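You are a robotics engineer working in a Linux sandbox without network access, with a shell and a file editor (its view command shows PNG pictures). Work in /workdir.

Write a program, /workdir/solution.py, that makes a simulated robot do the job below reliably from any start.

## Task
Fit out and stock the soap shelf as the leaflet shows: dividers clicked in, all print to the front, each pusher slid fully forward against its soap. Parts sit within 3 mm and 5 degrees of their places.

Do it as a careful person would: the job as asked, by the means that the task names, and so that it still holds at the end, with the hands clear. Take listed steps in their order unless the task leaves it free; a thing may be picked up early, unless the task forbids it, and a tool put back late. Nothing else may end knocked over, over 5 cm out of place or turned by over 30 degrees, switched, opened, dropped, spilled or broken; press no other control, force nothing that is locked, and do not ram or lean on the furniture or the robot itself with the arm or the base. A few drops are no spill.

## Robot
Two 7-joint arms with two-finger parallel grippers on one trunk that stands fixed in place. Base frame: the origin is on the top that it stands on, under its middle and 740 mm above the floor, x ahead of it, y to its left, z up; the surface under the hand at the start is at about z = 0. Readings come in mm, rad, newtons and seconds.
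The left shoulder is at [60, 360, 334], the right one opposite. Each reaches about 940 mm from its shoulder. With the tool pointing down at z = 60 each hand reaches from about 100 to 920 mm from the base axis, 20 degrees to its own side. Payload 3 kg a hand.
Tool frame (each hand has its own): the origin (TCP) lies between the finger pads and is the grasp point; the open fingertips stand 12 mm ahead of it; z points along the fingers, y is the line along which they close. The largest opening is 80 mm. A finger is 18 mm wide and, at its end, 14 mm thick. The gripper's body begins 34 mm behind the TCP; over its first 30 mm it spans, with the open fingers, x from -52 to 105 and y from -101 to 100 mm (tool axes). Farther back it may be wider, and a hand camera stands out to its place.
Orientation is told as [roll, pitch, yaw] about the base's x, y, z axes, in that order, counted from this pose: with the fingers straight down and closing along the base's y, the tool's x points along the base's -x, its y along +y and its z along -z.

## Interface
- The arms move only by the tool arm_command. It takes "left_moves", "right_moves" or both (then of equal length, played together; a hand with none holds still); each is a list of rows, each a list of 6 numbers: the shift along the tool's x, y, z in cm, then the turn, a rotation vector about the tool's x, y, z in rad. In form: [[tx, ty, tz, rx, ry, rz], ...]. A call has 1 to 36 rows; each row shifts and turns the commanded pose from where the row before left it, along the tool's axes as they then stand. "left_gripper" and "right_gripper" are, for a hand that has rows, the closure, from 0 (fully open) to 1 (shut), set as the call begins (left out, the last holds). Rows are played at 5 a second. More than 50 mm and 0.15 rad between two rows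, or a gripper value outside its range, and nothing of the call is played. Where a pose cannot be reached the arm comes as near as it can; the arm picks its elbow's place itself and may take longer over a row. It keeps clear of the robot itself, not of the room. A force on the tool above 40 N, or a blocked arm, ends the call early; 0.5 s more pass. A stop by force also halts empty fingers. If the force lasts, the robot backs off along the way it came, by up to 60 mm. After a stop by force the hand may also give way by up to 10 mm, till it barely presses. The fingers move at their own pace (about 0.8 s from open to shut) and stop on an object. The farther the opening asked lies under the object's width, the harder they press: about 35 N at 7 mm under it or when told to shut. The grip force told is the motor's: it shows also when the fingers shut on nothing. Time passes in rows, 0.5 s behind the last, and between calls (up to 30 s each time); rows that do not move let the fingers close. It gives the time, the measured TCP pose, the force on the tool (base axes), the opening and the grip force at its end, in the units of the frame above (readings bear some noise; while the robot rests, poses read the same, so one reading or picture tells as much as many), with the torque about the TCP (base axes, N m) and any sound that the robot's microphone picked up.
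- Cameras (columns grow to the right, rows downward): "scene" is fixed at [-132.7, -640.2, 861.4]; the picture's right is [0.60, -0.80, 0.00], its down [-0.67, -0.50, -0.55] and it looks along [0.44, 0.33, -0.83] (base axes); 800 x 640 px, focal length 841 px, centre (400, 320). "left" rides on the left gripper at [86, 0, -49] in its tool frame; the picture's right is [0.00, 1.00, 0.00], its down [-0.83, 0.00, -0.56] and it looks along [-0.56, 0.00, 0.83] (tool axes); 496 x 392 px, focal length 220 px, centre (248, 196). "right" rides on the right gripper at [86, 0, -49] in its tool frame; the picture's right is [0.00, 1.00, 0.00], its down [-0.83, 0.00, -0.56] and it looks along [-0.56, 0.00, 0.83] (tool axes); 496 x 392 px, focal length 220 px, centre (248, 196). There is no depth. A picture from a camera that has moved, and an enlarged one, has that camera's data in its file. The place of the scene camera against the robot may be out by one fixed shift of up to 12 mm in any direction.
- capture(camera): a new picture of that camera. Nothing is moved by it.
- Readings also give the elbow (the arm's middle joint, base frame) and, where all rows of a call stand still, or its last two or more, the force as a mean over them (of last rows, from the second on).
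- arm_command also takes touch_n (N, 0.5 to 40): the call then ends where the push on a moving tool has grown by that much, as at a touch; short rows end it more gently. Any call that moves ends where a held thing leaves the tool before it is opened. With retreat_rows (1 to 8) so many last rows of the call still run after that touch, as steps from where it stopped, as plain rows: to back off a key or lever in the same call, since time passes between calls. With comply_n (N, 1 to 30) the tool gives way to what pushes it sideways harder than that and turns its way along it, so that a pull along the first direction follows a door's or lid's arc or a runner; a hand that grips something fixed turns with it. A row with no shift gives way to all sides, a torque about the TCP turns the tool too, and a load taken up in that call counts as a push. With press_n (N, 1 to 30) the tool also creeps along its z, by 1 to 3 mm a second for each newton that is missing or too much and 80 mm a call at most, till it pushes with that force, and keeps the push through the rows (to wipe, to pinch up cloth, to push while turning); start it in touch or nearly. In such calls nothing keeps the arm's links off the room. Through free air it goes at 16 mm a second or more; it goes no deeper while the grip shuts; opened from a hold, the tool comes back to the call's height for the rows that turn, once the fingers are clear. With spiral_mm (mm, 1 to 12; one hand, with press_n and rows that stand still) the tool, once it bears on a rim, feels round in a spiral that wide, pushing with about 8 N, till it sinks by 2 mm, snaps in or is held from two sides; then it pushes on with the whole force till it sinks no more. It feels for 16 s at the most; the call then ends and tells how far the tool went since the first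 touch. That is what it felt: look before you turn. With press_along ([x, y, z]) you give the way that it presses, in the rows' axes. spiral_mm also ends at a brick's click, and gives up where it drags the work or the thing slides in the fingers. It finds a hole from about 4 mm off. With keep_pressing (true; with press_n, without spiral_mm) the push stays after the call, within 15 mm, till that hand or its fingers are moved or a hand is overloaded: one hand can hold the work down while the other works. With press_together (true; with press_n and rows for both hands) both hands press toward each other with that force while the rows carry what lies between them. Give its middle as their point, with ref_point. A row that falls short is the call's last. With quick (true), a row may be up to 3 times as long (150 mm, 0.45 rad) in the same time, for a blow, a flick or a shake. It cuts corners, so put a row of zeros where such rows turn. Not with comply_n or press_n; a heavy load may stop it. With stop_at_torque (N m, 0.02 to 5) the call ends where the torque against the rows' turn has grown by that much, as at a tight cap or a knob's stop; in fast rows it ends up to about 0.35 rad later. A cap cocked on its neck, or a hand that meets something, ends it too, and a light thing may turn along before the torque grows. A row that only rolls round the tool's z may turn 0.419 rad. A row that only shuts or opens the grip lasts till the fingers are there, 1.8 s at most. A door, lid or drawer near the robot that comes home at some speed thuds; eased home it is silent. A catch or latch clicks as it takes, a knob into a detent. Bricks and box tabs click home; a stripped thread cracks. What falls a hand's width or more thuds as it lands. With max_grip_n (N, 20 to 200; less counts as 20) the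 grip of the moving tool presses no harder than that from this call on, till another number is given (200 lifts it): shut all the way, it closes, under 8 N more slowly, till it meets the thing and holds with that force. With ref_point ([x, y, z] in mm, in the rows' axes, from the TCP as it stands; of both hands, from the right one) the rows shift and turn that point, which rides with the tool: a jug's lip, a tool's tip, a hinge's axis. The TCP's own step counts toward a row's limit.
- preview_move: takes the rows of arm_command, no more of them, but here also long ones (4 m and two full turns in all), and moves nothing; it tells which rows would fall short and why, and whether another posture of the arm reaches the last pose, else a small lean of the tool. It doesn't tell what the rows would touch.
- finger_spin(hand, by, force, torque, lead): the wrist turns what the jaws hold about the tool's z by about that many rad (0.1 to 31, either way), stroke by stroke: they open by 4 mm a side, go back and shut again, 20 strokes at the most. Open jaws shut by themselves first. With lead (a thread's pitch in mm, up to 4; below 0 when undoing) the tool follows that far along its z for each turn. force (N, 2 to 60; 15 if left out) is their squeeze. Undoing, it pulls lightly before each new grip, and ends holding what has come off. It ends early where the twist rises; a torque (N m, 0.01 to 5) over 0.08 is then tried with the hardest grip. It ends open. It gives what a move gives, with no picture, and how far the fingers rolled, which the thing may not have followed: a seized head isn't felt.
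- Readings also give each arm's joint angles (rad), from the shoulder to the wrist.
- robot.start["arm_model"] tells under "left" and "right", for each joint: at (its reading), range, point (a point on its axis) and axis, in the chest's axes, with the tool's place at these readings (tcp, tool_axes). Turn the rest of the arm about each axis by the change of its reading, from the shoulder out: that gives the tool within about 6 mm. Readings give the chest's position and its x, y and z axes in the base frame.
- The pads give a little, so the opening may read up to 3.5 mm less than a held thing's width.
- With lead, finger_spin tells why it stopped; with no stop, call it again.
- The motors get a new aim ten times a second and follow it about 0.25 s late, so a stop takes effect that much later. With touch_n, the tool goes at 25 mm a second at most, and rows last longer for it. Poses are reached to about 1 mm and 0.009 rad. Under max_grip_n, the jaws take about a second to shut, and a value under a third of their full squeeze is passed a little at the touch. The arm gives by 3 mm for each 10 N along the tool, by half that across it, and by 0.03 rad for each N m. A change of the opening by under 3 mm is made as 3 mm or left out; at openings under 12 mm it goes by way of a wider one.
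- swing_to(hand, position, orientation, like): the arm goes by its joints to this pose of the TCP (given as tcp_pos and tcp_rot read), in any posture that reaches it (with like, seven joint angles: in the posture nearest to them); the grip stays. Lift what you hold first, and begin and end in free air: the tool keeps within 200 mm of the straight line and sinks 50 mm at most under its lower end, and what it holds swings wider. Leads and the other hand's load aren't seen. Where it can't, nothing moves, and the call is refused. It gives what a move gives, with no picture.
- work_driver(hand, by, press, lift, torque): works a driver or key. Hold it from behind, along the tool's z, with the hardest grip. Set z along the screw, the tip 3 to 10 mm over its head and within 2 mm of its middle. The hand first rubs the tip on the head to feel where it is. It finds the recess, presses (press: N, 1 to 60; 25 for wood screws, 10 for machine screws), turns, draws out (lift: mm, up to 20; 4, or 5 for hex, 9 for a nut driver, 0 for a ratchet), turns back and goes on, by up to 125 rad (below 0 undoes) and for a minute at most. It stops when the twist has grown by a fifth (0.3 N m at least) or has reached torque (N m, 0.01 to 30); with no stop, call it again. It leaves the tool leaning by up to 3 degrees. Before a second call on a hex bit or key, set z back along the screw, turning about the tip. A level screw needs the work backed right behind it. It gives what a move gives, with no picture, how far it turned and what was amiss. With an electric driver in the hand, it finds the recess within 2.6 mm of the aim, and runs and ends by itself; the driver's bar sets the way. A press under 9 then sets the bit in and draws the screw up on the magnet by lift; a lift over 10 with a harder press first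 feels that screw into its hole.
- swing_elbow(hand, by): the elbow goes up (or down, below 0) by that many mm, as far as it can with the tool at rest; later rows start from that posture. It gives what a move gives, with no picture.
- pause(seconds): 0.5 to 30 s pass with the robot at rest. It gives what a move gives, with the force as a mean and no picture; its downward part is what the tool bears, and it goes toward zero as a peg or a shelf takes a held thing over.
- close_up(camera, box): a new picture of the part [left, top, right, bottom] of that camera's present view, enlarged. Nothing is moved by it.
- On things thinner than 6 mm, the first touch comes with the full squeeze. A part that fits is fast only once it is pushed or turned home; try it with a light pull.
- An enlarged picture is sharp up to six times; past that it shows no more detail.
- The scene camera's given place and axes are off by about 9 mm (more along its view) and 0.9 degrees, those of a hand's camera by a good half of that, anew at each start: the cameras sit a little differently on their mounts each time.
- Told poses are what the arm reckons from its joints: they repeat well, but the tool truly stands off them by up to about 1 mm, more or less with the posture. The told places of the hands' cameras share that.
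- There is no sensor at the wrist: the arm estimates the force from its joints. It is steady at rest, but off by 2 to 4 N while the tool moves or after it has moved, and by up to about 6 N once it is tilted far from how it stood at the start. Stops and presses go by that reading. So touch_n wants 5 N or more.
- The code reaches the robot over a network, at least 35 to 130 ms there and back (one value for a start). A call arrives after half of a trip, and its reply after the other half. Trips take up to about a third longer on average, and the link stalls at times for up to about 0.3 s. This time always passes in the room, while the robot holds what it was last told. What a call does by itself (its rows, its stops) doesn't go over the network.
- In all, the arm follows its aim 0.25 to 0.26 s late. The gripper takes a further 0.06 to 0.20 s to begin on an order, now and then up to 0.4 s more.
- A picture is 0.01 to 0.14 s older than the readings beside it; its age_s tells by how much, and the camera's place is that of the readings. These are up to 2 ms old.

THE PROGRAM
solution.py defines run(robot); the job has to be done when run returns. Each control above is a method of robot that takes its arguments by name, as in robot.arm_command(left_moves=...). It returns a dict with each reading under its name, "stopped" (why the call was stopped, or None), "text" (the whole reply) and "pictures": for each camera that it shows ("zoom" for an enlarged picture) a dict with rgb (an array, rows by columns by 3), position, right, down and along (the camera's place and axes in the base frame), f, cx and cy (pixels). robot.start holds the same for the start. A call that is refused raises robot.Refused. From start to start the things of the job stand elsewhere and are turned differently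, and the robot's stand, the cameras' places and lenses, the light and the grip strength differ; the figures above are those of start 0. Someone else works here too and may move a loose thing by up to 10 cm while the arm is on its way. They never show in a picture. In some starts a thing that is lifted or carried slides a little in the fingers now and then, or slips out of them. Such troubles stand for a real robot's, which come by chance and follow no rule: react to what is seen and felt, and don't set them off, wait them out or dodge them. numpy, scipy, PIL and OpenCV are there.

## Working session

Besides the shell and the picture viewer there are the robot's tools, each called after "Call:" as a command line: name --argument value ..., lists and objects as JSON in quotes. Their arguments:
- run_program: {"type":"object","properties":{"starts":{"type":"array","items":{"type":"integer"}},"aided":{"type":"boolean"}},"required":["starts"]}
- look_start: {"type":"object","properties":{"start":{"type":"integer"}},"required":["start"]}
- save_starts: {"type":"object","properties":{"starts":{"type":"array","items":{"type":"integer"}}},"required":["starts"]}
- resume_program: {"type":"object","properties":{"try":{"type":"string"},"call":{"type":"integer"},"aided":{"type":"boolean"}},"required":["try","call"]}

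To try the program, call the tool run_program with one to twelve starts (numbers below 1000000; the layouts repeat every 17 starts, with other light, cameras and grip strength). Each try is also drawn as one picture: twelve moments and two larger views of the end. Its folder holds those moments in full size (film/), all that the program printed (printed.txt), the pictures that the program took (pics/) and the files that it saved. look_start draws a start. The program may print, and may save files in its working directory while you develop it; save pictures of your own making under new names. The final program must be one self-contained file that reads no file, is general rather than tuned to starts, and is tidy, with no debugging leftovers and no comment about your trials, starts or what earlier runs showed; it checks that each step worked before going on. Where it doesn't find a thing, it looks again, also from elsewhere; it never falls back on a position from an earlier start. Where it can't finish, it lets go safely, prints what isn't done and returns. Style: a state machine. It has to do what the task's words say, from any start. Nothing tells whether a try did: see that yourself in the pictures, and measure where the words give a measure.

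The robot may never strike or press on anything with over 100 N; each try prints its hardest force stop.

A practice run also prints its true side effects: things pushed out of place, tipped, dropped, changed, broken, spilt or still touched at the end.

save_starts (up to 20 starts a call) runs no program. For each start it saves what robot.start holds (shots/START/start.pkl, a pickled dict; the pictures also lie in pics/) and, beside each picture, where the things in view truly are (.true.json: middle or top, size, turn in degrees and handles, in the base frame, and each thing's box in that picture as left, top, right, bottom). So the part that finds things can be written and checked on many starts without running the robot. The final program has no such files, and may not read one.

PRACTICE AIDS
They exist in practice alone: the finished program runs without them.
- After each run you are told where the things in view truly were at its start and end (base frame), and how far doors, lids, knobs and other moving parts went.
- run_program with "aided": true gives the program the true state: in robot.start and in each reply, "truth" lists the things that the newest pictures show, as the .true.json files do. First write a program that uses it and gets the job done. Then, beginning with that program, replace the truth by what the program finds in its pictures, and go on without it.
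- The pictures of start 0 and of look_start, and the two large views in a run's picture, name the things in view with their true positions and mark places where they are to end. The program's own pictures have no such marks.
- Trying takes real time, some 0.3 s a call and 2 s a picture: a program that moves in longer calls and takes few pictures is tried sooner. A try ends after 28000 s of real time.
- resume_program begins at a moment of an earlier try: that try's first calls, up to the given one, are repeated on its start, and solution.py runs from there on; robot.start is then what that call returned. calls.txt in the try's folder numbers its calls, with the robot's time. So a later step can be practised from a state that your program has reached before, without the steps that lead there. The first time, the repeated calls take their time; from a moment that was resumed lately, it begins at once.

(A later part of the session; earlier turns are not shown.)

```bash
cd /workdir && cat src/60_scene.py src/68_crew.py
```

```text
# ------------------------------------------------------------------------ what stands where

FACING_ROBOT = np.radians(np.arange(-60, 61, 2))
ANY_WAY = np.radians(np.arange(-90, 90, 10))
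STORED_LOOKS = {DIVIDER: ('ridge', (56,)), STOP: ('dark', (22, 34, 46)),
                TICKET: ('flavour', (22, 33)), SIGN: ('red', (112, 130, 150))}
MOST_LEAN = {TICKET: 0.15, STOP: 0.09, SIGN: 0.07}      # what the play of a slot allows


class Scene:
    """All that is known of the things on the table, and how they are found in pictures."""

    def __init__(self):
        self.shelf = Thing('shelf', SHELF, None)
        self.leaflet = Thing('leaflet', LEAFLET, None)
        self.rack = Thing('rack', RACK, None)
        self.holder = Thing('holder', HOLDER, None)
        self.stand = Thing('stand', STAND, None)
        self.pushers = [Thing(f'{f} pusher', PUSHER, frame(PUSHER_HOME, y, RUNNER_Z), self.shelf, f)
                        for f, y in LANE_Y.items()]
        self.boxes = [Thing(f'{f} soap', BOX, None, None, f) for f in FLAVOURS * 2]
        self.parts = self.boxes + [Thing('sign', SIGN, frame(z=STORED_Z), self.stand)]
        self.parts += [Thing('divider', DIVIDER, frame(0, y, STORED_Z), self.rack)
                       for y in (-54, -18, 18, 54)]
        self.parts += [Thing('front stop', STOP, frame(x, 0, STORED_Z), self.holder)
                       for x in (20, 60, 100)]
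        self.parts += [Thing('ticket', TICKET, frame(x, 0, STORED_Z), self.holder)
                       for x in (-100, -60, -20)]
        self.fixtures = [Thing('post', POST, frame()), Thing('boom', BOOM, frame(z=105, pitch=-0.227)),
                         Thing('wall', Shape([(0, 50, -900, 900, 0, 900)], spacing=500), frame(WALL_X))]
        self.fixtures += [Thing('arm base', ARM_BASE, frame(60, y)) for y in (360, -360)]

    def things(self, *without):
        """The things whose place is known and that no hand holds."""
        every = [self.shelf, self.leaflet, self.rack, self.holder, self.stand]
        every += self.fixtures + self.pushers + self.parts
        return [t for t in every if t not in without and t.host not in without and t.stands()]

    def contents(self, host):
        return [part for part in self.parts if part.host is host]

    def near(self, pose, *without):
        """Blocks of the things that may hide something at this pose."""
        held = [part for part in self.parts if part.held() and part not in without]
        return blocks_of(t for t in self.things(*without) + held
                         if np.linalg.norm(t.pose[:2, 3] - pose[:2, 3]) < 350)

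    def vacant(self, ground, *without):
        """The cells of the ground that other things do not take up."""
        taken = [(t.pose, t.shape.bounds + (0, 0, 0, 0, -50, 50)) for t in self.things(*without)
                 if t.host is None and t.name not in ('post', 'boom', 'leaflet')]
        if self.leaflet.stands():
            taken.append((self.leaflet.pose @ inverse(LEAFLET_SEAT), (0, 400, -210, 210, 0, 50)))
        return ground.clear_of(taken, 8)

    def best_fit(self, views, thing, shape, spots, spread, least_score, least_support=0.5):
        """Of the spots where a thing's paint is seen, the pose at which its edges fit best too."""
        fits = [(score, Fit(views, shape, pose, spread, self.near(pose, thing))) for score, pose in spots]
        DEV.log('   candidates', [(round(float(s), 2), round(float(f.support), 2), f.pose[:2, 3].round()) for s, f in fits])  # dev
        fits = [(score + fit.support, fit) for score, fit in fits
                if score > least_score and fit.support > least_support]
        return max(fits, key=lambda entry: entry[0])[1].pose if fits else None

    def find_shelf(self, views, ground):
        strip = ground.column(views, 'green', [STRIP_Z]), [(-124.5, -108.5, -112, 112)]
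        score, pose = ground.spots([strip], 12, FACING_ROBOT, 1, 60)[0]
        fits = [Fit([view], SHELF, pose, (20, 25, 9, 0.02, 0.02, 0.06),
                    blocks_of(self.pushers + self.contents(self.shelf)) if self.shelf.stands() else [])
                for view in views]
        fit = max(fits, key=lambda fit: fit.support * min(fit.visible, 400))
        DEV.log('   shelf', round(score, 2), round(fit.support, 2), fit.visible)  # dev
        if score > 0.2 and fit.support > 0.7 and fit.visible > 120:
            return on_table(fit.pose)
        return None

    def find_leaflet(self, views, ground):
        behind = (ground.xy[..., 0] > self.shelf.pose[0, 3] + 100) & (ground.xy[..., 0] < WALL_X - 110)
        foot = ground.column(views, 'whole white', [8]), [(0, 20, -210, 210)]
        spots = ground.spots([foot], 24, FACING_ROBOT[15:-15], 3, 60, behind)
        return self.best_fit(views, self.leaflet, LEAFLET, [(s, pose @ LEAFLET_SEAT) for s, pose in spots],
                             (10, 35, 4, 0, 0.02, 0.04), 0.3, 0.25)

    def find_holder(self, holder, views, ground):
        """The rack, the holder or the stand, by the parts that are still in it."""
        contents, footprints = self.contents(holder), []
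        for shape, (cue, heights) in STORED_LOOKS.items():
            top = np.add(max(shape.blocks, key=lambda block: block[5])[:4], (-1, 1, -1, 1))
            tops = [top + part.seat[:2, 3].repeat(2) for part in contents if part.shape is shape]
            if tops:
                footprints.append((ground.column(views, cue, heights), tops))
        spots = ground.spots(footprints, 14, FACING_ROBOT, 3, 15, self.vacant(ground, holder))
        along = {RACK: (20, 6), HOLDER: (6, 10), STAND: (6, 25)}[holder.shape]
        return self.best_fit(views, holder, Group(contents), spots, (*along, 0, 0, 0, 0.06), 0.15)

    def find_box(self, box, views, ground):
        column = ground.column(views, 'whole ' + box.flavour, (10, 44, 80))
        spots = ground.spots([(column, [BOX.bounds[:4]])], 10, ANY_WAY, 2, 25,
                             self.vacant(ground, box))
        return self.best_fit(views, box, BOX, spots, (7, 7, 0, 0, 0, 0.3), 0.3)

    def find(self, thing, views, ground):
        """Look for a thing that stands on the table, and note its pose if it is there."""
        if thing.shape is BOX:
            pose = self.find_box(thing, views, ground)
        elif thing in (self.rack, self.holder, self.stand):
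            pose = self.find_holder(thing, views, ground)
        else:
            pose = (self.find_shelf if thing is self.shelf else self.find_leaflet)(views, ground)
        DEV.found(thing, pose)  # dev
        if pose is not None:
            thing.put(pose, None)
            if thing.shape is BOX:
                thing.flips = BOX.flips(Z)
                self.orient(thing, views)
        return pose is not None

    def orient(self, part, views):
        """Of the poses that look alike in outline, keep those that the print allows."""
        if len(part.flips) > 1:
            blocks = self.near(part.pose, part)
            scores = np.array([read_print(views, part, part.pose @ flip, blocks)
                               for flip in part.flips])
            order = np.argsort(-np.nan_to_num(scores, nan=0.3), kind='stable')
            if scores[order[0]] > 0.45 and not scores[order[1]] > scores[order[0]] - 0.18:
                order = order[:1]
            elif np.isnan(scores).any():
                order = [k for k in order if not scores[k] < 0.3]
            DEV.log('   orient', part.name, scores, order)  # dev
            first = part.flips[order[0]]
            part.seat = part.seat @ first
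            part.flips = [inverse(first) @ part.flips[k] for k in order]

    def lose(self, part, *also_at):
        part.last_seen = [part.pose, *also_at]
        part.seat = part.host = None

    def lost(self):
        return [part for part in self.parts if part.seat is None]

    def hunt(self, part, views, around, reach):
        """Look for a part in any attitude, and note its pose if it is there."""
        pose = Hunt(views, part, self.things(part)).run(around, reach, part.last_seen)
        if pose is None:
            return False
        pose = part.shape.levelled(pose)
        part.put(pose, None)
        flips = part.shape.flips(*((Z,) if part.shape in (DIVIDER, SIGN) else (X, Y, Z)))
        flips.sort(key=lambda flip: -np.trace((pose @ flip)[:3, :3].T @ part.last_seen[-1][:3, :3]))
        part.seat = pose @ flips[0]
        part.flips = [inverse(flips[0]) @ flip for flip in flips[:4 if part.shape in PRINTS else 1]]
        self.orient(part, views)
        DEV.found(part, part.pose)  # dev
        return True

    def sight(self, host, views, spread):
        """Correct the pose of the shelf or of a holder, and give it as seen; None if it isn't there.

        A shelf whose own edges are hidden is known by its dividers, or else taken to be unmoved.
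        """
        contents, blocks = self.contents(host), self.near(host.pose, host)
        if host is self.shelf:
            blocks += blocks_of(self.pushers + contents)
            dividers = [part for part in contents if part.shape is DIVIDER]
            fit = steady_fit(views, SHELF, host.pose, spread, blocks)
            if fit.visible < 150 and dividers:
                fit = steady_fit(views, Group(dividers), host.pose, spread, blocks + blocks_of([host]))
            if fit.visible < 100:
                DEV.log('   shelf hidden')  # dev
                return host.pose
        elif host is self.stand:
            fit = Fit(views, STAND, host.pose, spread, blocks + blocks_of(contents))
        else:
            fit = Fit(views, Group(contents), host.pose, spread, blocks + blocks_of([host]))
        DEV.fit(host.name, fit)  # dev
        if fit.support < 0.6:
            return None
        host.seat = on_table(fit.pose)
        return fit.pose

    def pose_of(self, part, views, shift, turn_by):
        """The pose near the known one at which a resting part is seen; None if it isn't there."""
        vertical = abs(part.pose[2, :3])
        spread = np.r_[shift + (1.5 - shift) * vertical, 0.03 + (turn_by - 0.03) * vertical]
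        fit = Fit(views, part.shape, part.pose, spread, self.near(part.pose, part), part.shape.middle)
        DEV.fit('resting ' + part.name, fit)  # dev
        return part.shape.levelled(fit.pose) if fit.support > 0.5 else None

    def sight_part(self, part, views, shift, turn_by):
        """Correct the pose of a part that rests by itself, and tell whether it is there."""
        pose = self.pose_of(part, views, shift, turn_by)
        if pose is not None:
            part.put(pose, None)
            self.orient(part, views)
        return pose is not None

    def pose_in_air(self, part, guess, views, shift):
        """The pose of a held part as the other hand's camera sees it."""
        fit = Fit(views, part.shape, guess, np.repeat((shift, shift / 50), 3),
                  self.near(guess, part), part.shape.middle)
        DEV.fit('offered ' + part.name, fit)  # dev
        if fit.support < 0.5:
            raise Trouble(f'the {part.name} is not seen in the hand')
        return fit.pose

    def sight_load(self, part, views, first=False):
        """Correct the seat of a part in the hand, between whose fingers it may have slid.

        Seen edge-on, a divider tells less and a plain plate nothing; nor does a much hidden part.
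        """
        closing, flat_side = abs(part.seat[1, :3]), part.pose[:3, np.argmin(part.shape.high)]
        plain = part.shape is BOX or any(abs(unit(view.pose[:3, 3] - part.middle()) @ flat_side) > 0.3
                                         for view in views)
        others, points = self.near(part.pose, part), apply(part.pose, part.shape.points)
        in_sight, in_view = (sum(view.sees(points, blocks)[1].sum() for view in views)
                             for blocks in (others, []))
        if in_sight < 0.7 * in_view or not (plain or part.shape is DIVIDER):
            return
        still, slid = (Fit(views, part.shape, part.pose,
                           np.r_[0.7 + shift * (1 - closing), 0.015 + tilt * closing],
                           others, inverse(part.seat)[:3, 3])
                       for shift, tilt in ((1.5, 0), (12, 0.3)))
        DEV.held(part)  # dev
        DEV.fit('held ' + part.name, still)  # dev
        if slid.support > still.support + 0.05 or still.support < 0.6: DEV.fit('wide ' + part.name, slid)  # dev
        if slid.support > max(0.75, still.support + (0.1 if plain else 0.2)):
            DEV.log('   SLID')  # dev
            part.put(slid.pose, part.host)
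        elif first and plain and still.support > 0.7:
            part.put(still.pose, part.host)
        self.orient(part, views)

    def calibrate(self, camera, views):
        """Settle a camera's seat and the shelf's pose on views of it; tell whether they were enough."""
        spread = np.array([28, 28, 28, 0.03, 0.03, 0.04])
        for share, least in ((1, 0.6), (0.3, 0.7), (0.1, 0.8), (0.1, 0.8)):
            fits = [Fit([view], SHELF, self.shelf.pose, spread * share, blocks_of(self.pushers))
                    for view in views]
            DEV.log('  supports', [round(float(f.support), 2) for f in fits])  # dev
            marks = [mark for fit in fits if fit.support > least for mark in fit.marks]
            if len(marks) < 3:
                return False
            self.shelf.seat = calibrate(camera, self.shelf.pose, marks)
        DEV.log('calibrated', step_of(inverse(camera.drawn) @ camera.mount) * (1, 1, 1, 1e3, 1e3, 1e3), step_of(self.shelf.pose))  # dev
        return True

    def gone(self, part, views):
        """Whether the pictures show the place where a part should be, but not its edges and paint."""
        others, lean = self.near(part.pose, part), MOST_LEAN.get(part.shape)
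        spread = (1.5, 2, 1.5, 0.03, lean, 0.03) if lean and part.host else (4, 4, 2, 0.06, 0.06, 0.08)
        fit = Fit(views, part.shape, part.pose, spread, others, (0, 0, 10))
        if fit.visible < 0.3 * len(part.shape.points):
            return False
        paint = np.concatenate([likeness(view, part)[view.render(part.shape.placed(fit.pose))[0]
                                                     < view.render(others + view.hands)[0]] for view in views])
        DEV.fit('review ' + part.name, fit, len(views) == 1 or fit.support < 0.5)  # dev
        DEV.log('   paint %.2f' % paint.mean())  # dev
        return fit.support + paint.sum() / (2 * len(paint) + 1) < 0.7

    def lean_of(self, part, shelf, view):
        """How far the top of a plate stands behind the middle of its slot, as seen from above.

        It is told by the plate's paint. A stop is as dark as its surroundings: it is told by its edges.
        """
        seated, height = shelf @ part.seat, part.shape.height
        others = self.near(seated, part)
        if part.shape is STOP:
            pose = Fit([view], STOP, seated, (0.5, 1.5, 0.7, 0.005, MOST_LEAN[STOP], 0.01), others, (0, 0, 10)).pose
        else:
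            votes, depth = 2 * likeness(view, part) - 1, view.render(others + view.hands)[0]
            poses = [seated @ frame(z=10, pitch=lean) @ frame(z=-10)
                     for lean in np.linspace(-1.5, 1.5, 61) * MOST_LEAN[part.shape]]
            pose = max(poses, key=lambda pose: votes[view.render(part.shape.placed(pose))[0] < depth].sum())
        lean = apply(inverse(seated) @ pose, height * Z)[0]
        DEV.fit('lean ' + part.name, Fit([view], part.shape, seated, (0.5, 1.5, 0.7, 0.005, 0.2, 0.01), others, (0, 0, 10)))  # dev
        DEV.log('   LEAN', part.name, '%.1f mm' % lean, 'true', (DEV.true_of(part) or {}).get('tilt'))  # dev
        return lean

    def review(self, views, around, reach, just_found=None):
        """Bring the things near a point up to date. Parts that have left their pose become lost."""
        def within(thing):
            return np.linalg.norm(thing.pose[:2, 3] - around[:2]) < reach

        for host in filter(within, (self.shelf, self.rack, self.holder, self.stand)):
            if host is self.shelf or self.contents(host):
                if self.sight(host, views, (10, 10, 1, 0, 0, 0.08)) is None:
                    x, y = host.pose[:2, 3]
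                    self.find(host, views, Ground(x - 300, x + 300, y - 300, y + 300, 3.0))
        loose = [part for part in self.parts if part.stands() and part is not just_found
                 and (part.shape, part.host) != (DIVIDER, self.shelf)]
        for part in [part for part in loose if within(part) and self.gone(part, views)]:
            self.lose(part)

    def name_tickets(self, views):
        """Give each ticket in the holder the flavour whose colour it shows."""
        tickets = [part for part in self.contents(self.holder) if part.shape is TICKET]
        face = np.mgrid[-1.6:2:3.2, -24:25:4, 16:33:4].reshape(3, -1).T
        share = np.zeros((len(tickets), len(FLAVOURS)))
        for (k, ticket), view in itertools.product(enumerate(tickets), views):
            pixels, seen = view.sees(apply(ticket.pose, face), self.near(ticket.pose))
            if seen.any():
                share[k] += [sample(view.cue(flavour), pixels)[seen].sum() for flavour in FLAVOURS]
        best = max(itertools.permutations(range(3)), key=lambda order: share[range(3), order].sum())
        DEV.log('   tickets', share.round(), best)  # dev
        for ticket, k in zip(tickets, best):
            ticket.flavour, ticket.name = FLAVOURS[k], FLAVOURS[k] + ' ticket'


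# ------------------------------------------------------------------------ both arms together

OUTLOOKS = (((430, 390, 0.6), (430, 100, 0.6)), ((400, 480, 0.2), (330, 200, 0.15)),
            ((260, 330, -0.1), (540, 20, 0.75)))


class Crew:
    """The two arms among the things: how they get about, meet and look round."""

    def __init__(self, robot):
        self.arms = left, right = Arm(robot, 'left'), Arm(robot, 'right')
        left.other, right.other = right, left
        self.scene = Scene()
        self.unseen = [unseen(0, 440, -700, 700, 165), unseen(440, 740, -700, 700, 275)]

    def obstacles(self, *without):
        return self.scene.things(*without) + self.unseen

    def go(self, arm, path):
        """Bring the tool to the end of a path, in a posture from which rows can follow it back."""
        things = self.obstacles()
        postures, costs = Space(arm, things, arm.balls()).postures(path)
        costs = costs + 0.4 * np.linalg.norm(postures - arm.q, axis=1)
        for _ in range(4):
            if np.isfinite(costs).any():
                q = postures[costs.argmin()]
                if arm.travel(things, q, path[-1]) and (len(path) == 1 or arm.can_follow(path[-2::-1])):
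                    return True
                costs[abs(postures - q).max(1) < 0.3] = np.inf
        return False

    def park(self, arm, busy_at=frame(400)):
        """Send an arm to rest; after the other one, should that be in its way."""
        def rests(one):
            q = one.rest_for(busy_at)
            return abs(one.q - q).max() < 0.2 or one.travel(self.obstacles(), q, one.chain.tool_pose(q))

        if not (rests(arm) or rests(arm.other) and rests(arm)):
            raise Trouble(f'the {arm.side} arm finds no way to its rest')

    def visit(self, arm, poses):
        """Go to the first of these poses that the arm reaches with ease."""
        space = Space(arm, self.obstacles(), arm.balls())
        return any((space.postures([pose])[1] < 2.5).any() and self.go(arm, [pose]) for pose in poses)

    def back_off(self):
        """Take the hands apart if they are together, and up if they are among the things."""
        for arm in sorted(self.arms, key=lambda arm: arm.load is not None):
            if not arm.load and apart(arm.pose, arm.other.pose)[0] < 190:
                arm.glide(behind(arm.pose, 90), 15)
            from_body = min(((arm.pose[:3, 3] - one.chain.shoulder) * (1, 1, 0) for one in self.arms),
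                            key=np.linalg.norm)
            for aside in (0, 5, 8, 15):
                missing = SAFE_Z - Space(arm, self.obstacles(), arm.balls()).lowest(arm.q[None])[0]
                if missing > 15:
                    arm.glide(frame(*aside * unit(from_body)) @ arm.pose, touch_n=7)
                    arm.glide(above(arm.pose, min(30, missing)), 8)
                    arm.glide(raised(arm.pose, max(0, missing - 30)), 20)

    def meet(self, giver, tools):
        """Hold the load out, and bring the other hand behind one of these tool poses on it."""
        for q, pose, tool in meetings(giver, tools, self.obstacles())[:4]:
            self.park(giver.other, pose)
            if (giver.travel(self.obstacles(), q, pose)
                    and self.go(giver.other, path_from(giver.load.pose @ tool, 110, behind))):
                return True
        return False

    def look_over(self, outlooks):
        """Views of the whole table."""
        views = []
        for arm in sorted(self.arms, key=lambda arm: -arm.outward * arm.pose[1, 3]):
            self.park(arm)
        for arm in (arm for arm in self.arms if not arm.load):
            for x, y, pitch in outlooks:
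                if self.go(arm, [frame(x, y * arm.outward, 480, pitch=pitch) @ FINGERS_DOWN]):
                    views += arm.look_widely()
            if arm.camera.table is None:
                arm.look().learn_table()
            self.park(arm)
        return views

    def look_across(self, arm):
        """A view, if one can be had, of the flat side of a held plate from the other hand."""
        bearing = np.arctan2(arm.pose[1, 1], arm.pose[0, 1])
        poses = [viewpoint(arm.load.middle(), distance, bearing + swerve + side, lean)
                 for lean in (-35, -20) for swerve in (0.5, -0.5, 0, 0.9, -0.9)
                 for side in (0, np.pi) for distance in (300, 380)]
        if not self.visit(arm.other, poses):
            return []
        view = arm.other.look(arm.load.corners(12))
        self.park(arm.other, arm.pose)
        return [view]

    def look_round(self, point, distance, corners=None):
        """Views of a point from all sides, whole or enlarged to some corners."""
        views, yaws = [], [2.4, 0.8, -0.8, -2.4]
        for arm in sorted(self.arms, key=lambda arm: -arm.outward * point[1]):
            if not arm.load and len(views) < 3:
                self.park(arm.other, frame(*point))
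                for yaw in sorted(yaws, key=lambda yaw: yaw * np.sign(yaw_of(arm.pose @ FINGERS_DOWN)),
                                  reverse=True):
                    poses = [viewpoint(point, distance + more, yaw + swerve, lean)
                             for lean in (-15, 0, 20) for more in (0, 70) for swerve in (0, 0.4, -0.4)]
                    if self.visit(arm, poses):
                        views.append(arm.look(corners))
                        yaws.remove(yaw)
        DEV.views('round%04d' % DEV.count, views)  # dev
        return views
```

```bash
cd /workdir && cat src/50_arms.py && cat src/10_geometry.py
```

```text
# -------------------------------------------------------------------------------------- arms

SAFE_Z = 125.0                     # hands and loads travel with their lowest point above this
SHOULDER_MARGIN = 20.0             # the robot keeps this much more distance from the other shoulder
STILL = [0.0] * 6
RESTS = np.array([[-1.40, -0.60, 0.45, 2.46, 0.30, 1.25, -0.3],     # hand out to the side, with
                  [-0.87, -0.65, 0.00, 2.47, 0.00, 1.30, 0.0],      # the shoulder turned in
                  [-0.30, -0.65, -0.52, 2.47, -0.32, 1.28, 0.3],    # different ways
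                  [0.20, -0.72, -0.89, 2.37, -0.56, 1.32, 0.3],
                  [0.50, -0.64, -1.06, 2.23, -0.57, 1.30, 0.3],
                  [0.75, -0.80, -1.16, 2.17, -0.73, 1.42, 0.4]])


def above(tool, height):
    """The pose so far over a tool pose, setting out square to the line along which it closes."""
    return frame(*(height * Z - min(height, 40) * tool[2, 1] * tool[:3, 1])) @ tool


def behind(tool, distance):
    return tool @ frame(z=-distance)


def path_from(tool, length, way=above):
    return [way(tool, part) for part in np.linspace(0, length, int(length / 22) + 2)]


def rows_through(poses):
    return [(step_of(inverse(a) @ b) * (0.1, 0.1, 0.1, 1, 1, 1)).tolist()
            for a, b in zip(poses, poses[1:])]


class Trouble(Exception):
    """A step did not go as it should."""


class Space:
    """How much room the postures of one arm leave to the things and to the robot itself."""

    def __init__(self, arm, things, on_tool, other_q=None):
        self.chain, self.on_tool = arm.chain, on_tool
        self.solids = Solids([(t.pose, block) for t in things
                              for block in (t.shape.blocks if t.host is None else [t.shape.bounds])])
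        self.shunned = blocks_of(t for t in things if t.shape is SHELF and arm.load)
        other_q = arm.other.q if other_q is None else other_q
        centres, self.other_radii = arm.other.chain.balls(other_q[None], arm.other.balls())
        self.other_centres = centres[0]
        self.other_radii[2] += SHOULDER_MARGIN
        link = np.r_[self.chain.ball_link, np.full(len(on_tool), 7)]
        self.pairs = np.nonzero((link[:, None] >= 4) & (link <= 1))
        self.own_margins = np.interp(link[self.pairs[0]], (4, 7), (6, 25))
        self.swinging = np.arange(len(link)) >= 4
        self.hand, self.other_hand = link == 7, len(self.chain.ball_link)

    def room(self, q, floor=0.0, hand=True):
        """The least gap of each posture. Without hand, it may near the things and the other hand."""
        centres, radii = self.chain.balls(q, self.on_tool)
        judged = self.swinging if hand else self.swinging & ~self.hand
        things = np.minimum(self.solids.distance(centres[:, judged]), centres[:, judged, 2] - floor)
        other = cdist(centres.reshape(-1, 3), self.other_centres) - self.other_radii
        other = other.reshape(len(q), len(radii), -1)
        if not hand:
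            other[:, self.hand, self.other_hand - 2:] = np.inf
            other[:, self.other_hand - 2:, self.other_hand:] = np.inf
        other = other.min(2)
        a, b = self.pairs
        own = np.linalg.norm(centres[:, a] - centres[:, b], axis=2) - radii[a] - radii[b]
        return np.min([(things - radii[judged]).min(1), (other - radii).min(1) - 28,
                       (own - self.own_margins).min(1)], 0)

    def lowest(self, q):
        centres, radii = self.chain.balls(q, self.on_tool)
        return (centres[..., 2] - radii).min(1)

    def postures(self, path):
        """Postures at the end of a path of tool poses that rows can follow, and their costs."""
        q = self.chain.solve(path[0])
        cost = np.zeros(len(q))
        for k, pose in enumerate(path):
            if len(q):
                before = q
                q, arrived = self.chain.follow(q, pose)
                slack, swing = self.chain.slack(q).min(1), abs(q - before).max(1)
                last = k == len(path) - 1
                room = self.room(q, hand=last) if last or k % 3 == 0 else np.full(len(q), 99)
                cost = np.maximum(cost, 3 * ramp(slack, 0.25, 0.03) + 3 * ramp(room, 30, 0)
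                                  + 3 * ramp(swing, 0.1, 0.3))
                good = arrived & (slack > 0.03) & (room > 3) & (swing < 0.3)
                q, cost = q[good], cost[good]
        return q, cost + 0.25 * abs(q[:, 4]) + 0.2 * abs(q[:, 2])

    def lift(self, tool, foot, rim):
        """The cost of working at a tool pose, and how far to rise from it before travelling."""
        best = np.inf, None
        for penalty, height in ((0, max(SAFE_Z, rim + 50)), (2, rim + 50), (3.5, rim + 20)):
            if penalty < best[0] and len(self.chain.solve(tool)):
                cost = penalty + self.postures(path_from(tool, height - foot))[1].min(initial=np.inf)
                best = min(best, (cost, height - foot), key=lambda option: option[0])
        return best

    def lengths(self, starts, goal):
        """How long the swings from some postures to one are. With a load, over the shelf counts more."""
        lengths = np.linalg.norm(starts - goal, axis=1)
        if self.shunned:
            q = np.linspace(starts, goal, 11)[1:-1].reshape(-1, 7)
            below = self.chain.balls(q, np.zeros((1, 4)))[0][:, -1] * (1, 1, 0)
            lengths *= 1 + 4 * (Solids(self.shunned).distance(below) < 15).reshape(9, -1).mean(0)
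        return lengths + 0.1

    def route(self, start, goal, refused):
        """Postures to swing through, by the shortest free way among random stepping stones."""
        ends = np.array([start, goal])
        floor = min(SAFE_Z - 25, self.lowest(ends).min() - 20)
        at_ends = self.room(ends, floor) - 2

        def free(q):
            away = abs(q[:, None] - ends).max(2)
            return self.room(q, floor) > np.minimum(25, (at_ends + 40 * away).min(1))

        def passable(a, b):
            line = np.linspace(a, b, int(abs(b - a).max() / 0.03) + 2)
            banned = any(abs(line - q).max(1).min() < 0.15 for q in refused)
            return not banned and free(line[::6]).all() and free(line).all()

        random, stones, known = np.random.default_rng(len(refused)), ends, {}
        for spread in (0.15, 0.3, 0.5, 0.8, 1.2, 0.4):
            new = start + (goal - start) * np.clip(random.uniform(-0.2, 1.2, (120, 1)), 0, 1)
            new = new + random.normal(0, spread, new.shape)
            new = new[self.chain.slack(new).min(1) > 0.08]
            stones = np.r_[stones, new[free(new)][:35]]
            length = np.array([self.lengths(stones, stone) for stone in stones])
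            for edge in (edge for edge, passes in known.items() if not passes):
                length[edge] = length[edge[::-1]] = 0
            for _ in range(150):
                total, after = dijkstra(length, indices=1, return_predecessors=True)
                if not np.isfinite(total[0]):
                    break
                way = [0]
                while way[-1] != 1:
                    edge = (way[-1], after[way[-1]])
                    if edge not in known:
                        known[edge] = passable(*stones[list(edge)])
                    if not known[edge]:
                        length[edge] = length[edge[::-1]] = 0
                        break
                    way.append(edge[1])
                else:
                    return stones[way]
        return None


class Arm:
    """One arm with its hand and camera: its last readings and its plain moves."""

    def __init__(self, robot, side):
        self.robot, self.side = robot, side
        self.chain, self.camera = Chain(robot.start, side), Camera(robot.start['pictures'][side])
        self.other = self.load = self.grip = None
        self.snapped = False
        self.read(robot.start)
        self.outward = 1 if side == 'left' else -1

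    def read(self, reply):
        self.q = np.array(reply[self.side + '_joint angles'], float)
        self.width = reply[self.side + '_gripper_width']
        self.force = np.array(reply[self.side + '_ft_force'], float)
        roll, pitch, yaw = reply[self.side + '_tcp_rot']
        self.pose = frame(*reply[self.side + '_tcp_pos'], yaw, pitch, roll) @ FINGERS_DOWN

    def heed(self, reply):
        """Take in a reply, and make sure that the hands still hold what they held."""
        stopped = reply['stopped']
        self.snapped |= 'snap' in reply['text']
        DEV.reply(self, reply)  # dev
        if 'left the tool' in reply['text']:
            reply = self.robot.pause(seconds=1.5)
        for arm in (self, self.other):
            arm.read(reply)
        for arm in (self, self.other):
            if arm.has_lost_load():
                raise Trouble(f'the {arm.load.name} has slipped out of the {arm.side} hand')
        return stopped

    def has_lost_load(self):
        return self.load is not None and self.width < max(0.4 * self.grip.width, self.grip.width - 5)

    def balls(self, width=None, shape=None, seat=None):
        """The hand and what it holds as balls in the tool frame: as now, or as planned."""
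        if width is None:
            width = self.width
            shape, seat = (self.load.shape, self.load.seat) if self.load else (None, None)
        if shape is None:
            return hand_balls(width)
        held = shape.balls()
        return np.r_[hand_balls(width), np.c_[apply(seat, held[:, :3]), held[:, 3]]]

    def rest_for(self, pose):
        """The nearest resting posture that leaves the other hand room above a pose."""
        busy = [(*pose[:2, 3], z) for z in (150, 250, 350, 450)]
        centres, radii = self.chain.balls(RESTS, hand_balls(0))
        radii[2] += SHOULDER_MARGIN
        room = (np.linalg.norm(centres[:, :, None] - busy, axis=3).min(2) - radii).min(1)
        return RESTS[(np.minimum(room, 170) - 5 * abs(RESTS - self.q).max(1)).argmax()]

    def command(self, rows, **options):
        return self.heed(self.robot.arm_command(**{self.side + '_moves': rows}, **options))

    def glide(self, target, pace=30.0, **options):
        """Move the tool straight to a pose, by so many mm a row. Tells why it stopped, if so."""
        distance, angle = apart(self.pose, target)
        count = min(34, int(max(distance / pace, angle / 0.1)) + 1)
        rows = rows_through([between(self.pose, target, k / count) for k in range(count + 1)])
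        stopped = self.command(rows + [STILL] * 2, **options)
        DEV.glide(self, target, stopped, options)  # dev
        return stopped

    def move(self, target, pace=30.0):
        """Glide through free air."""
        for _ in range(2):
            if self.glide(target, pace):
                break
            if apart(self.pose, target)[0] < 4:
                return
        raise Trouble(f'the {self.side} hand did not get where it should')

    def ease(self, target):
        """Creep up to a pose, so as to stop neither short of it nor beyond."""
        way = unit(target[:3, 3] - self.pose[:3, 3])
        aim = frame(*-0.4 * way) @ target
        for _ in range(6):
            if self.glide(aim, 0.6, touch_n=7) or (self.pose[:3, 3] - aim[:3, 3]) @ way > -0.1:
                break

    def can_follow(self, path):
        moves = {self.side + '_moves': rows_through([self.pose, *path])}
        text = self.robot.preview_move(**moves)['text']
        if 'every row is in reach' not in text: DEV.log('   preview', text[:200])  # dev
        return 'every row is in reach' in text

    def jaws(self, width, force=200):
        closure = float(np.clip(1 - width / 80, 0, 1))
        self.command([STILL] * 7, max_grip_n=force, **{self.side + '_gripper': closure})

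    def swing(self, q, pose):
        angles = np.array(angles_of(pose @ FINGERS_DOWN))
        stopped = self.heed(self.robot.swing_to(hand=self.side, position=pose[:3, 3].tolist(),
                                                orientation=angles.tolist(), like=q.tolist()))
        DEV.swing(self, q, pose, stopped)  # dev
        if stopped:
            raise Trouble(f'the {self.side} arm was stopped on its way')

    def astray(self, q):
        """Whether some link is far from where that posture has it."""
        here, there = self.chain.balls(np.array([self.q, q]), hand_balls(0))[0][:, 4:]
        return np.linalg.norm(here - there, axis=1).max() > 45

    def travel(self, things, goal, pose):
        """Swing to a posture, round the things, in hops short enough to keep to the route."""
        space, refused = Space(self, things, self.balls()), []
        for _ in range(6):
            way = space.route(self.q, goal, refused)
            if way is None:
                return False
            hops = [q for a, b in zip(way, way[1:])
                    for q in np.linspace(a, b, int(abs(b - a).max() / 0.9) + 2)[1:]]
            for q in hops:
                halfway = (self.q + q) / 2
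                try:
                    self.swing(q, pose if q is hops[-1] else self.chain.tool_pose(q))
                except self.robot.Refused as why:
                    DEV.refused(self, space, why, q)  # dev
                    refused.append(halfway)
                    break
                if self.astray(q):
                    break
            else:
                return True
        return False

    def look(self, points=None, box=None):
        """A picture of the hand's camera: whole, or enlarged to some points or a box."""
        if points is not None:
            box = self.camera.window(self.pose, points)
        if box is None or box[2] - box[0] > 0.9 * self.camera.size[0]:
            picture = self.robot.capture(camera=self.side)['pictures'][self.side]
        else:
            picture = self.robot.close_up(camera=self.side, box=box)['pictures']['zoom']
        in_the_way = hand_shape(self.width, camera=False).placed(self.pose) + self.other.blocks()
        return View(picture, self.camera, self.pose[:3, 3], in_the_way)

    def blocks(self):
        centres, radii = self.chain.balls(self.q[None], np.zeros((0, 4)))
        links = [(frame(*c), 0.85 * r * np.tile((-1, 1), 3)) for c, r in zip(centres[0], radii)]
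        return links + hand_shape(self.width).placed(self.pose)

    def look_widely(self):
        """The whole view, as four enlarged pictures that overlap a little."""
        width, height = self.camera.size
        w, h = int(0.53 * width), int(0.53 * height)
        return [self.look(box=[int(x), int(y), int(x + w), int(y + h)])
                for x in (0, width - w) for y in (0, height - h)]

# ---------------------------------------------------------------------------------- geometry

X, Y, Z = np.eye(3)
FINGERS_DOWN = np.diag([-1.0, 1.0, -1.0, 1.0])


def unit(v):
    return v / np.linalg.norm(v, axis=-1, keepdims=True)


def turn(axis, angle):
    """Rotation matrices about a unit axis, for one angle or an array of them."""
    k = np.cross(np.eye(3), axis)
    a = np.asarray(angle, float)[..., None, None]
    return np.eye(3) + np.sin(a) * k + (1 - np.cos(a)) * (k @ k)


def times(matrices, vectors):
    return (matrices @ vectors[..., None])[..., 0]


def frame(x=0.0, y=0.0, z=0.0, yaw=0.0, pitch=0.0, roll=0.0):
    pose = np.eye(4)
    pose[:3, :3] = turn(Z, yaw) @ turn(Y, pitch) @ turn(X, roll)
    pose[:3, 3] = x, y, z
    return pose


def nudge(step):
    """The pose of a shift and a rotation vector."""
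    pose = np.eye(4)
    pose[:3, :3] = cv2.Rodrigues(np.asarray(step[3:6], float))[0]
    pose[:3, 3] = step[:3]
    return pose


def step_of(pose):
    return np.r_[pose[:3, 3], Rotation.from_matrix(pose[:3, :3]).as_rotvec()]


def inverse(pose):
    out = np.eye(4)
    out[:3, :3] = pose[:3, :3].T
    out[:3, 3] = -pose[:3, :3].T @ pose[:3, 3]
    return out


def apply(pose, points):
    return np.asarray(points, float) @ pose[:3, :3].T + pose[:3, 3]


def between(a, b, share):
    pose = a @ nudge(np.r_[0, 0, 0, step_of(inverse(a) @ b)[3:] * share])
    pose[:3, 3] += (b[:3, 3] - a[:3, 3]) * share
    return pose


def raised(pose, dz):
    return frame(z=dz) @ pose


def yaw_of(pose):
    return np.arctan2(pose[1, 0], pose[0, 0])


def angles_of(pose):
    """Roll, pitch and yaw."""
    yaw = yaw_of(pose)
    rest = turn(Z, -yaw) @ pose[:3, :3]
    return [np.arctan2(-rest[1, 2], rest[1, 1]), np.arctan2(-rest[2, 0], rest[0, 0]), yaw]


def on_table(pose):
    return frame(*pose[:2, 3], 0, yaw_of(pose))


def upright(pose):
    return pose[2, 2] > 0.998


def apart(a, b):
    """Distance and angle between two poses."""
    step = step_of(inverse(a) @ b)
    return np.linalg.norm(step[:3]), np.linalg.norm(step[3:])


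def orthonormal(matrix):
    u, _, vt = np.linalg.svd(matrix)
    return u @ vt


def ramp(value, nothing, full):
    return np.clip((value - nothing) / (full - nothing), 0, 1)


class Solids:
    """Blocks (x0, x1, y0, y1, z0, z1), each given with the pose of its frame."""

    def __init__(self, posed_blocks):
        poses = np.array([inverse(pose) for pose, _ in posed_blocks], np.float32)
        blocks = np.array([block for _, block in posed_blocks], np.float32)
        self.rot = poses[:, :3, :3].reshape(-1, 3).T
        self.shift = (poses[:, :3, 3] - (blocks[:, 0::2] + blocks[:, 1::2]) / 2)
        self.half = (blocks[:, 1::2] - blocks[:, 0::2]) / 2

    def local(self, points):
        flat = np.asarray(points, np.float32) @ self.rot
        return flat.reshape(*flat.shape[:-1], len(self.half), 3) + self.shift

    def gaps(self, points):
        """Signed distance of each point from each block."""
        x, y, z = np.moveaxis(abs(self.local(points)) - self.half, -1, 0)
        outside = np.maximum(x, 0) ** 2 + np.maximum(y, 0) ** 2 + np.maximum(z, 0) ** 2
        return np.sqrt(outside) + np.minimum(np.maximum(np.maximum(x, y), z), 0)

    def distance(self, points):
        points = np.asarray(points)
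        if points.size * len(self.half) > 1e6 and len(points) > 1:
            return np.concatenate([self.distance(half) for half in np.array_split(points, 2)])
        return self.gaps(points).min(-1)

    def hide(self, points, eye):
        """Which of the points cannot be seen from the eye."""
        start = self.local(points)
        ray = self.local(eye) - start
        ray[abs(ray) < 1e-6] = 1e-6
        a, b = (0.3 - self.half - start) / ray, (self.half - 0.3 - start) / ray
        enter, leave = np.minimum(a, b).max(-1), np.maximum(a, b).min(-1)
        return ((leave > np.maximum(enter, 0)) & (enter < 1)).any(-1)
```

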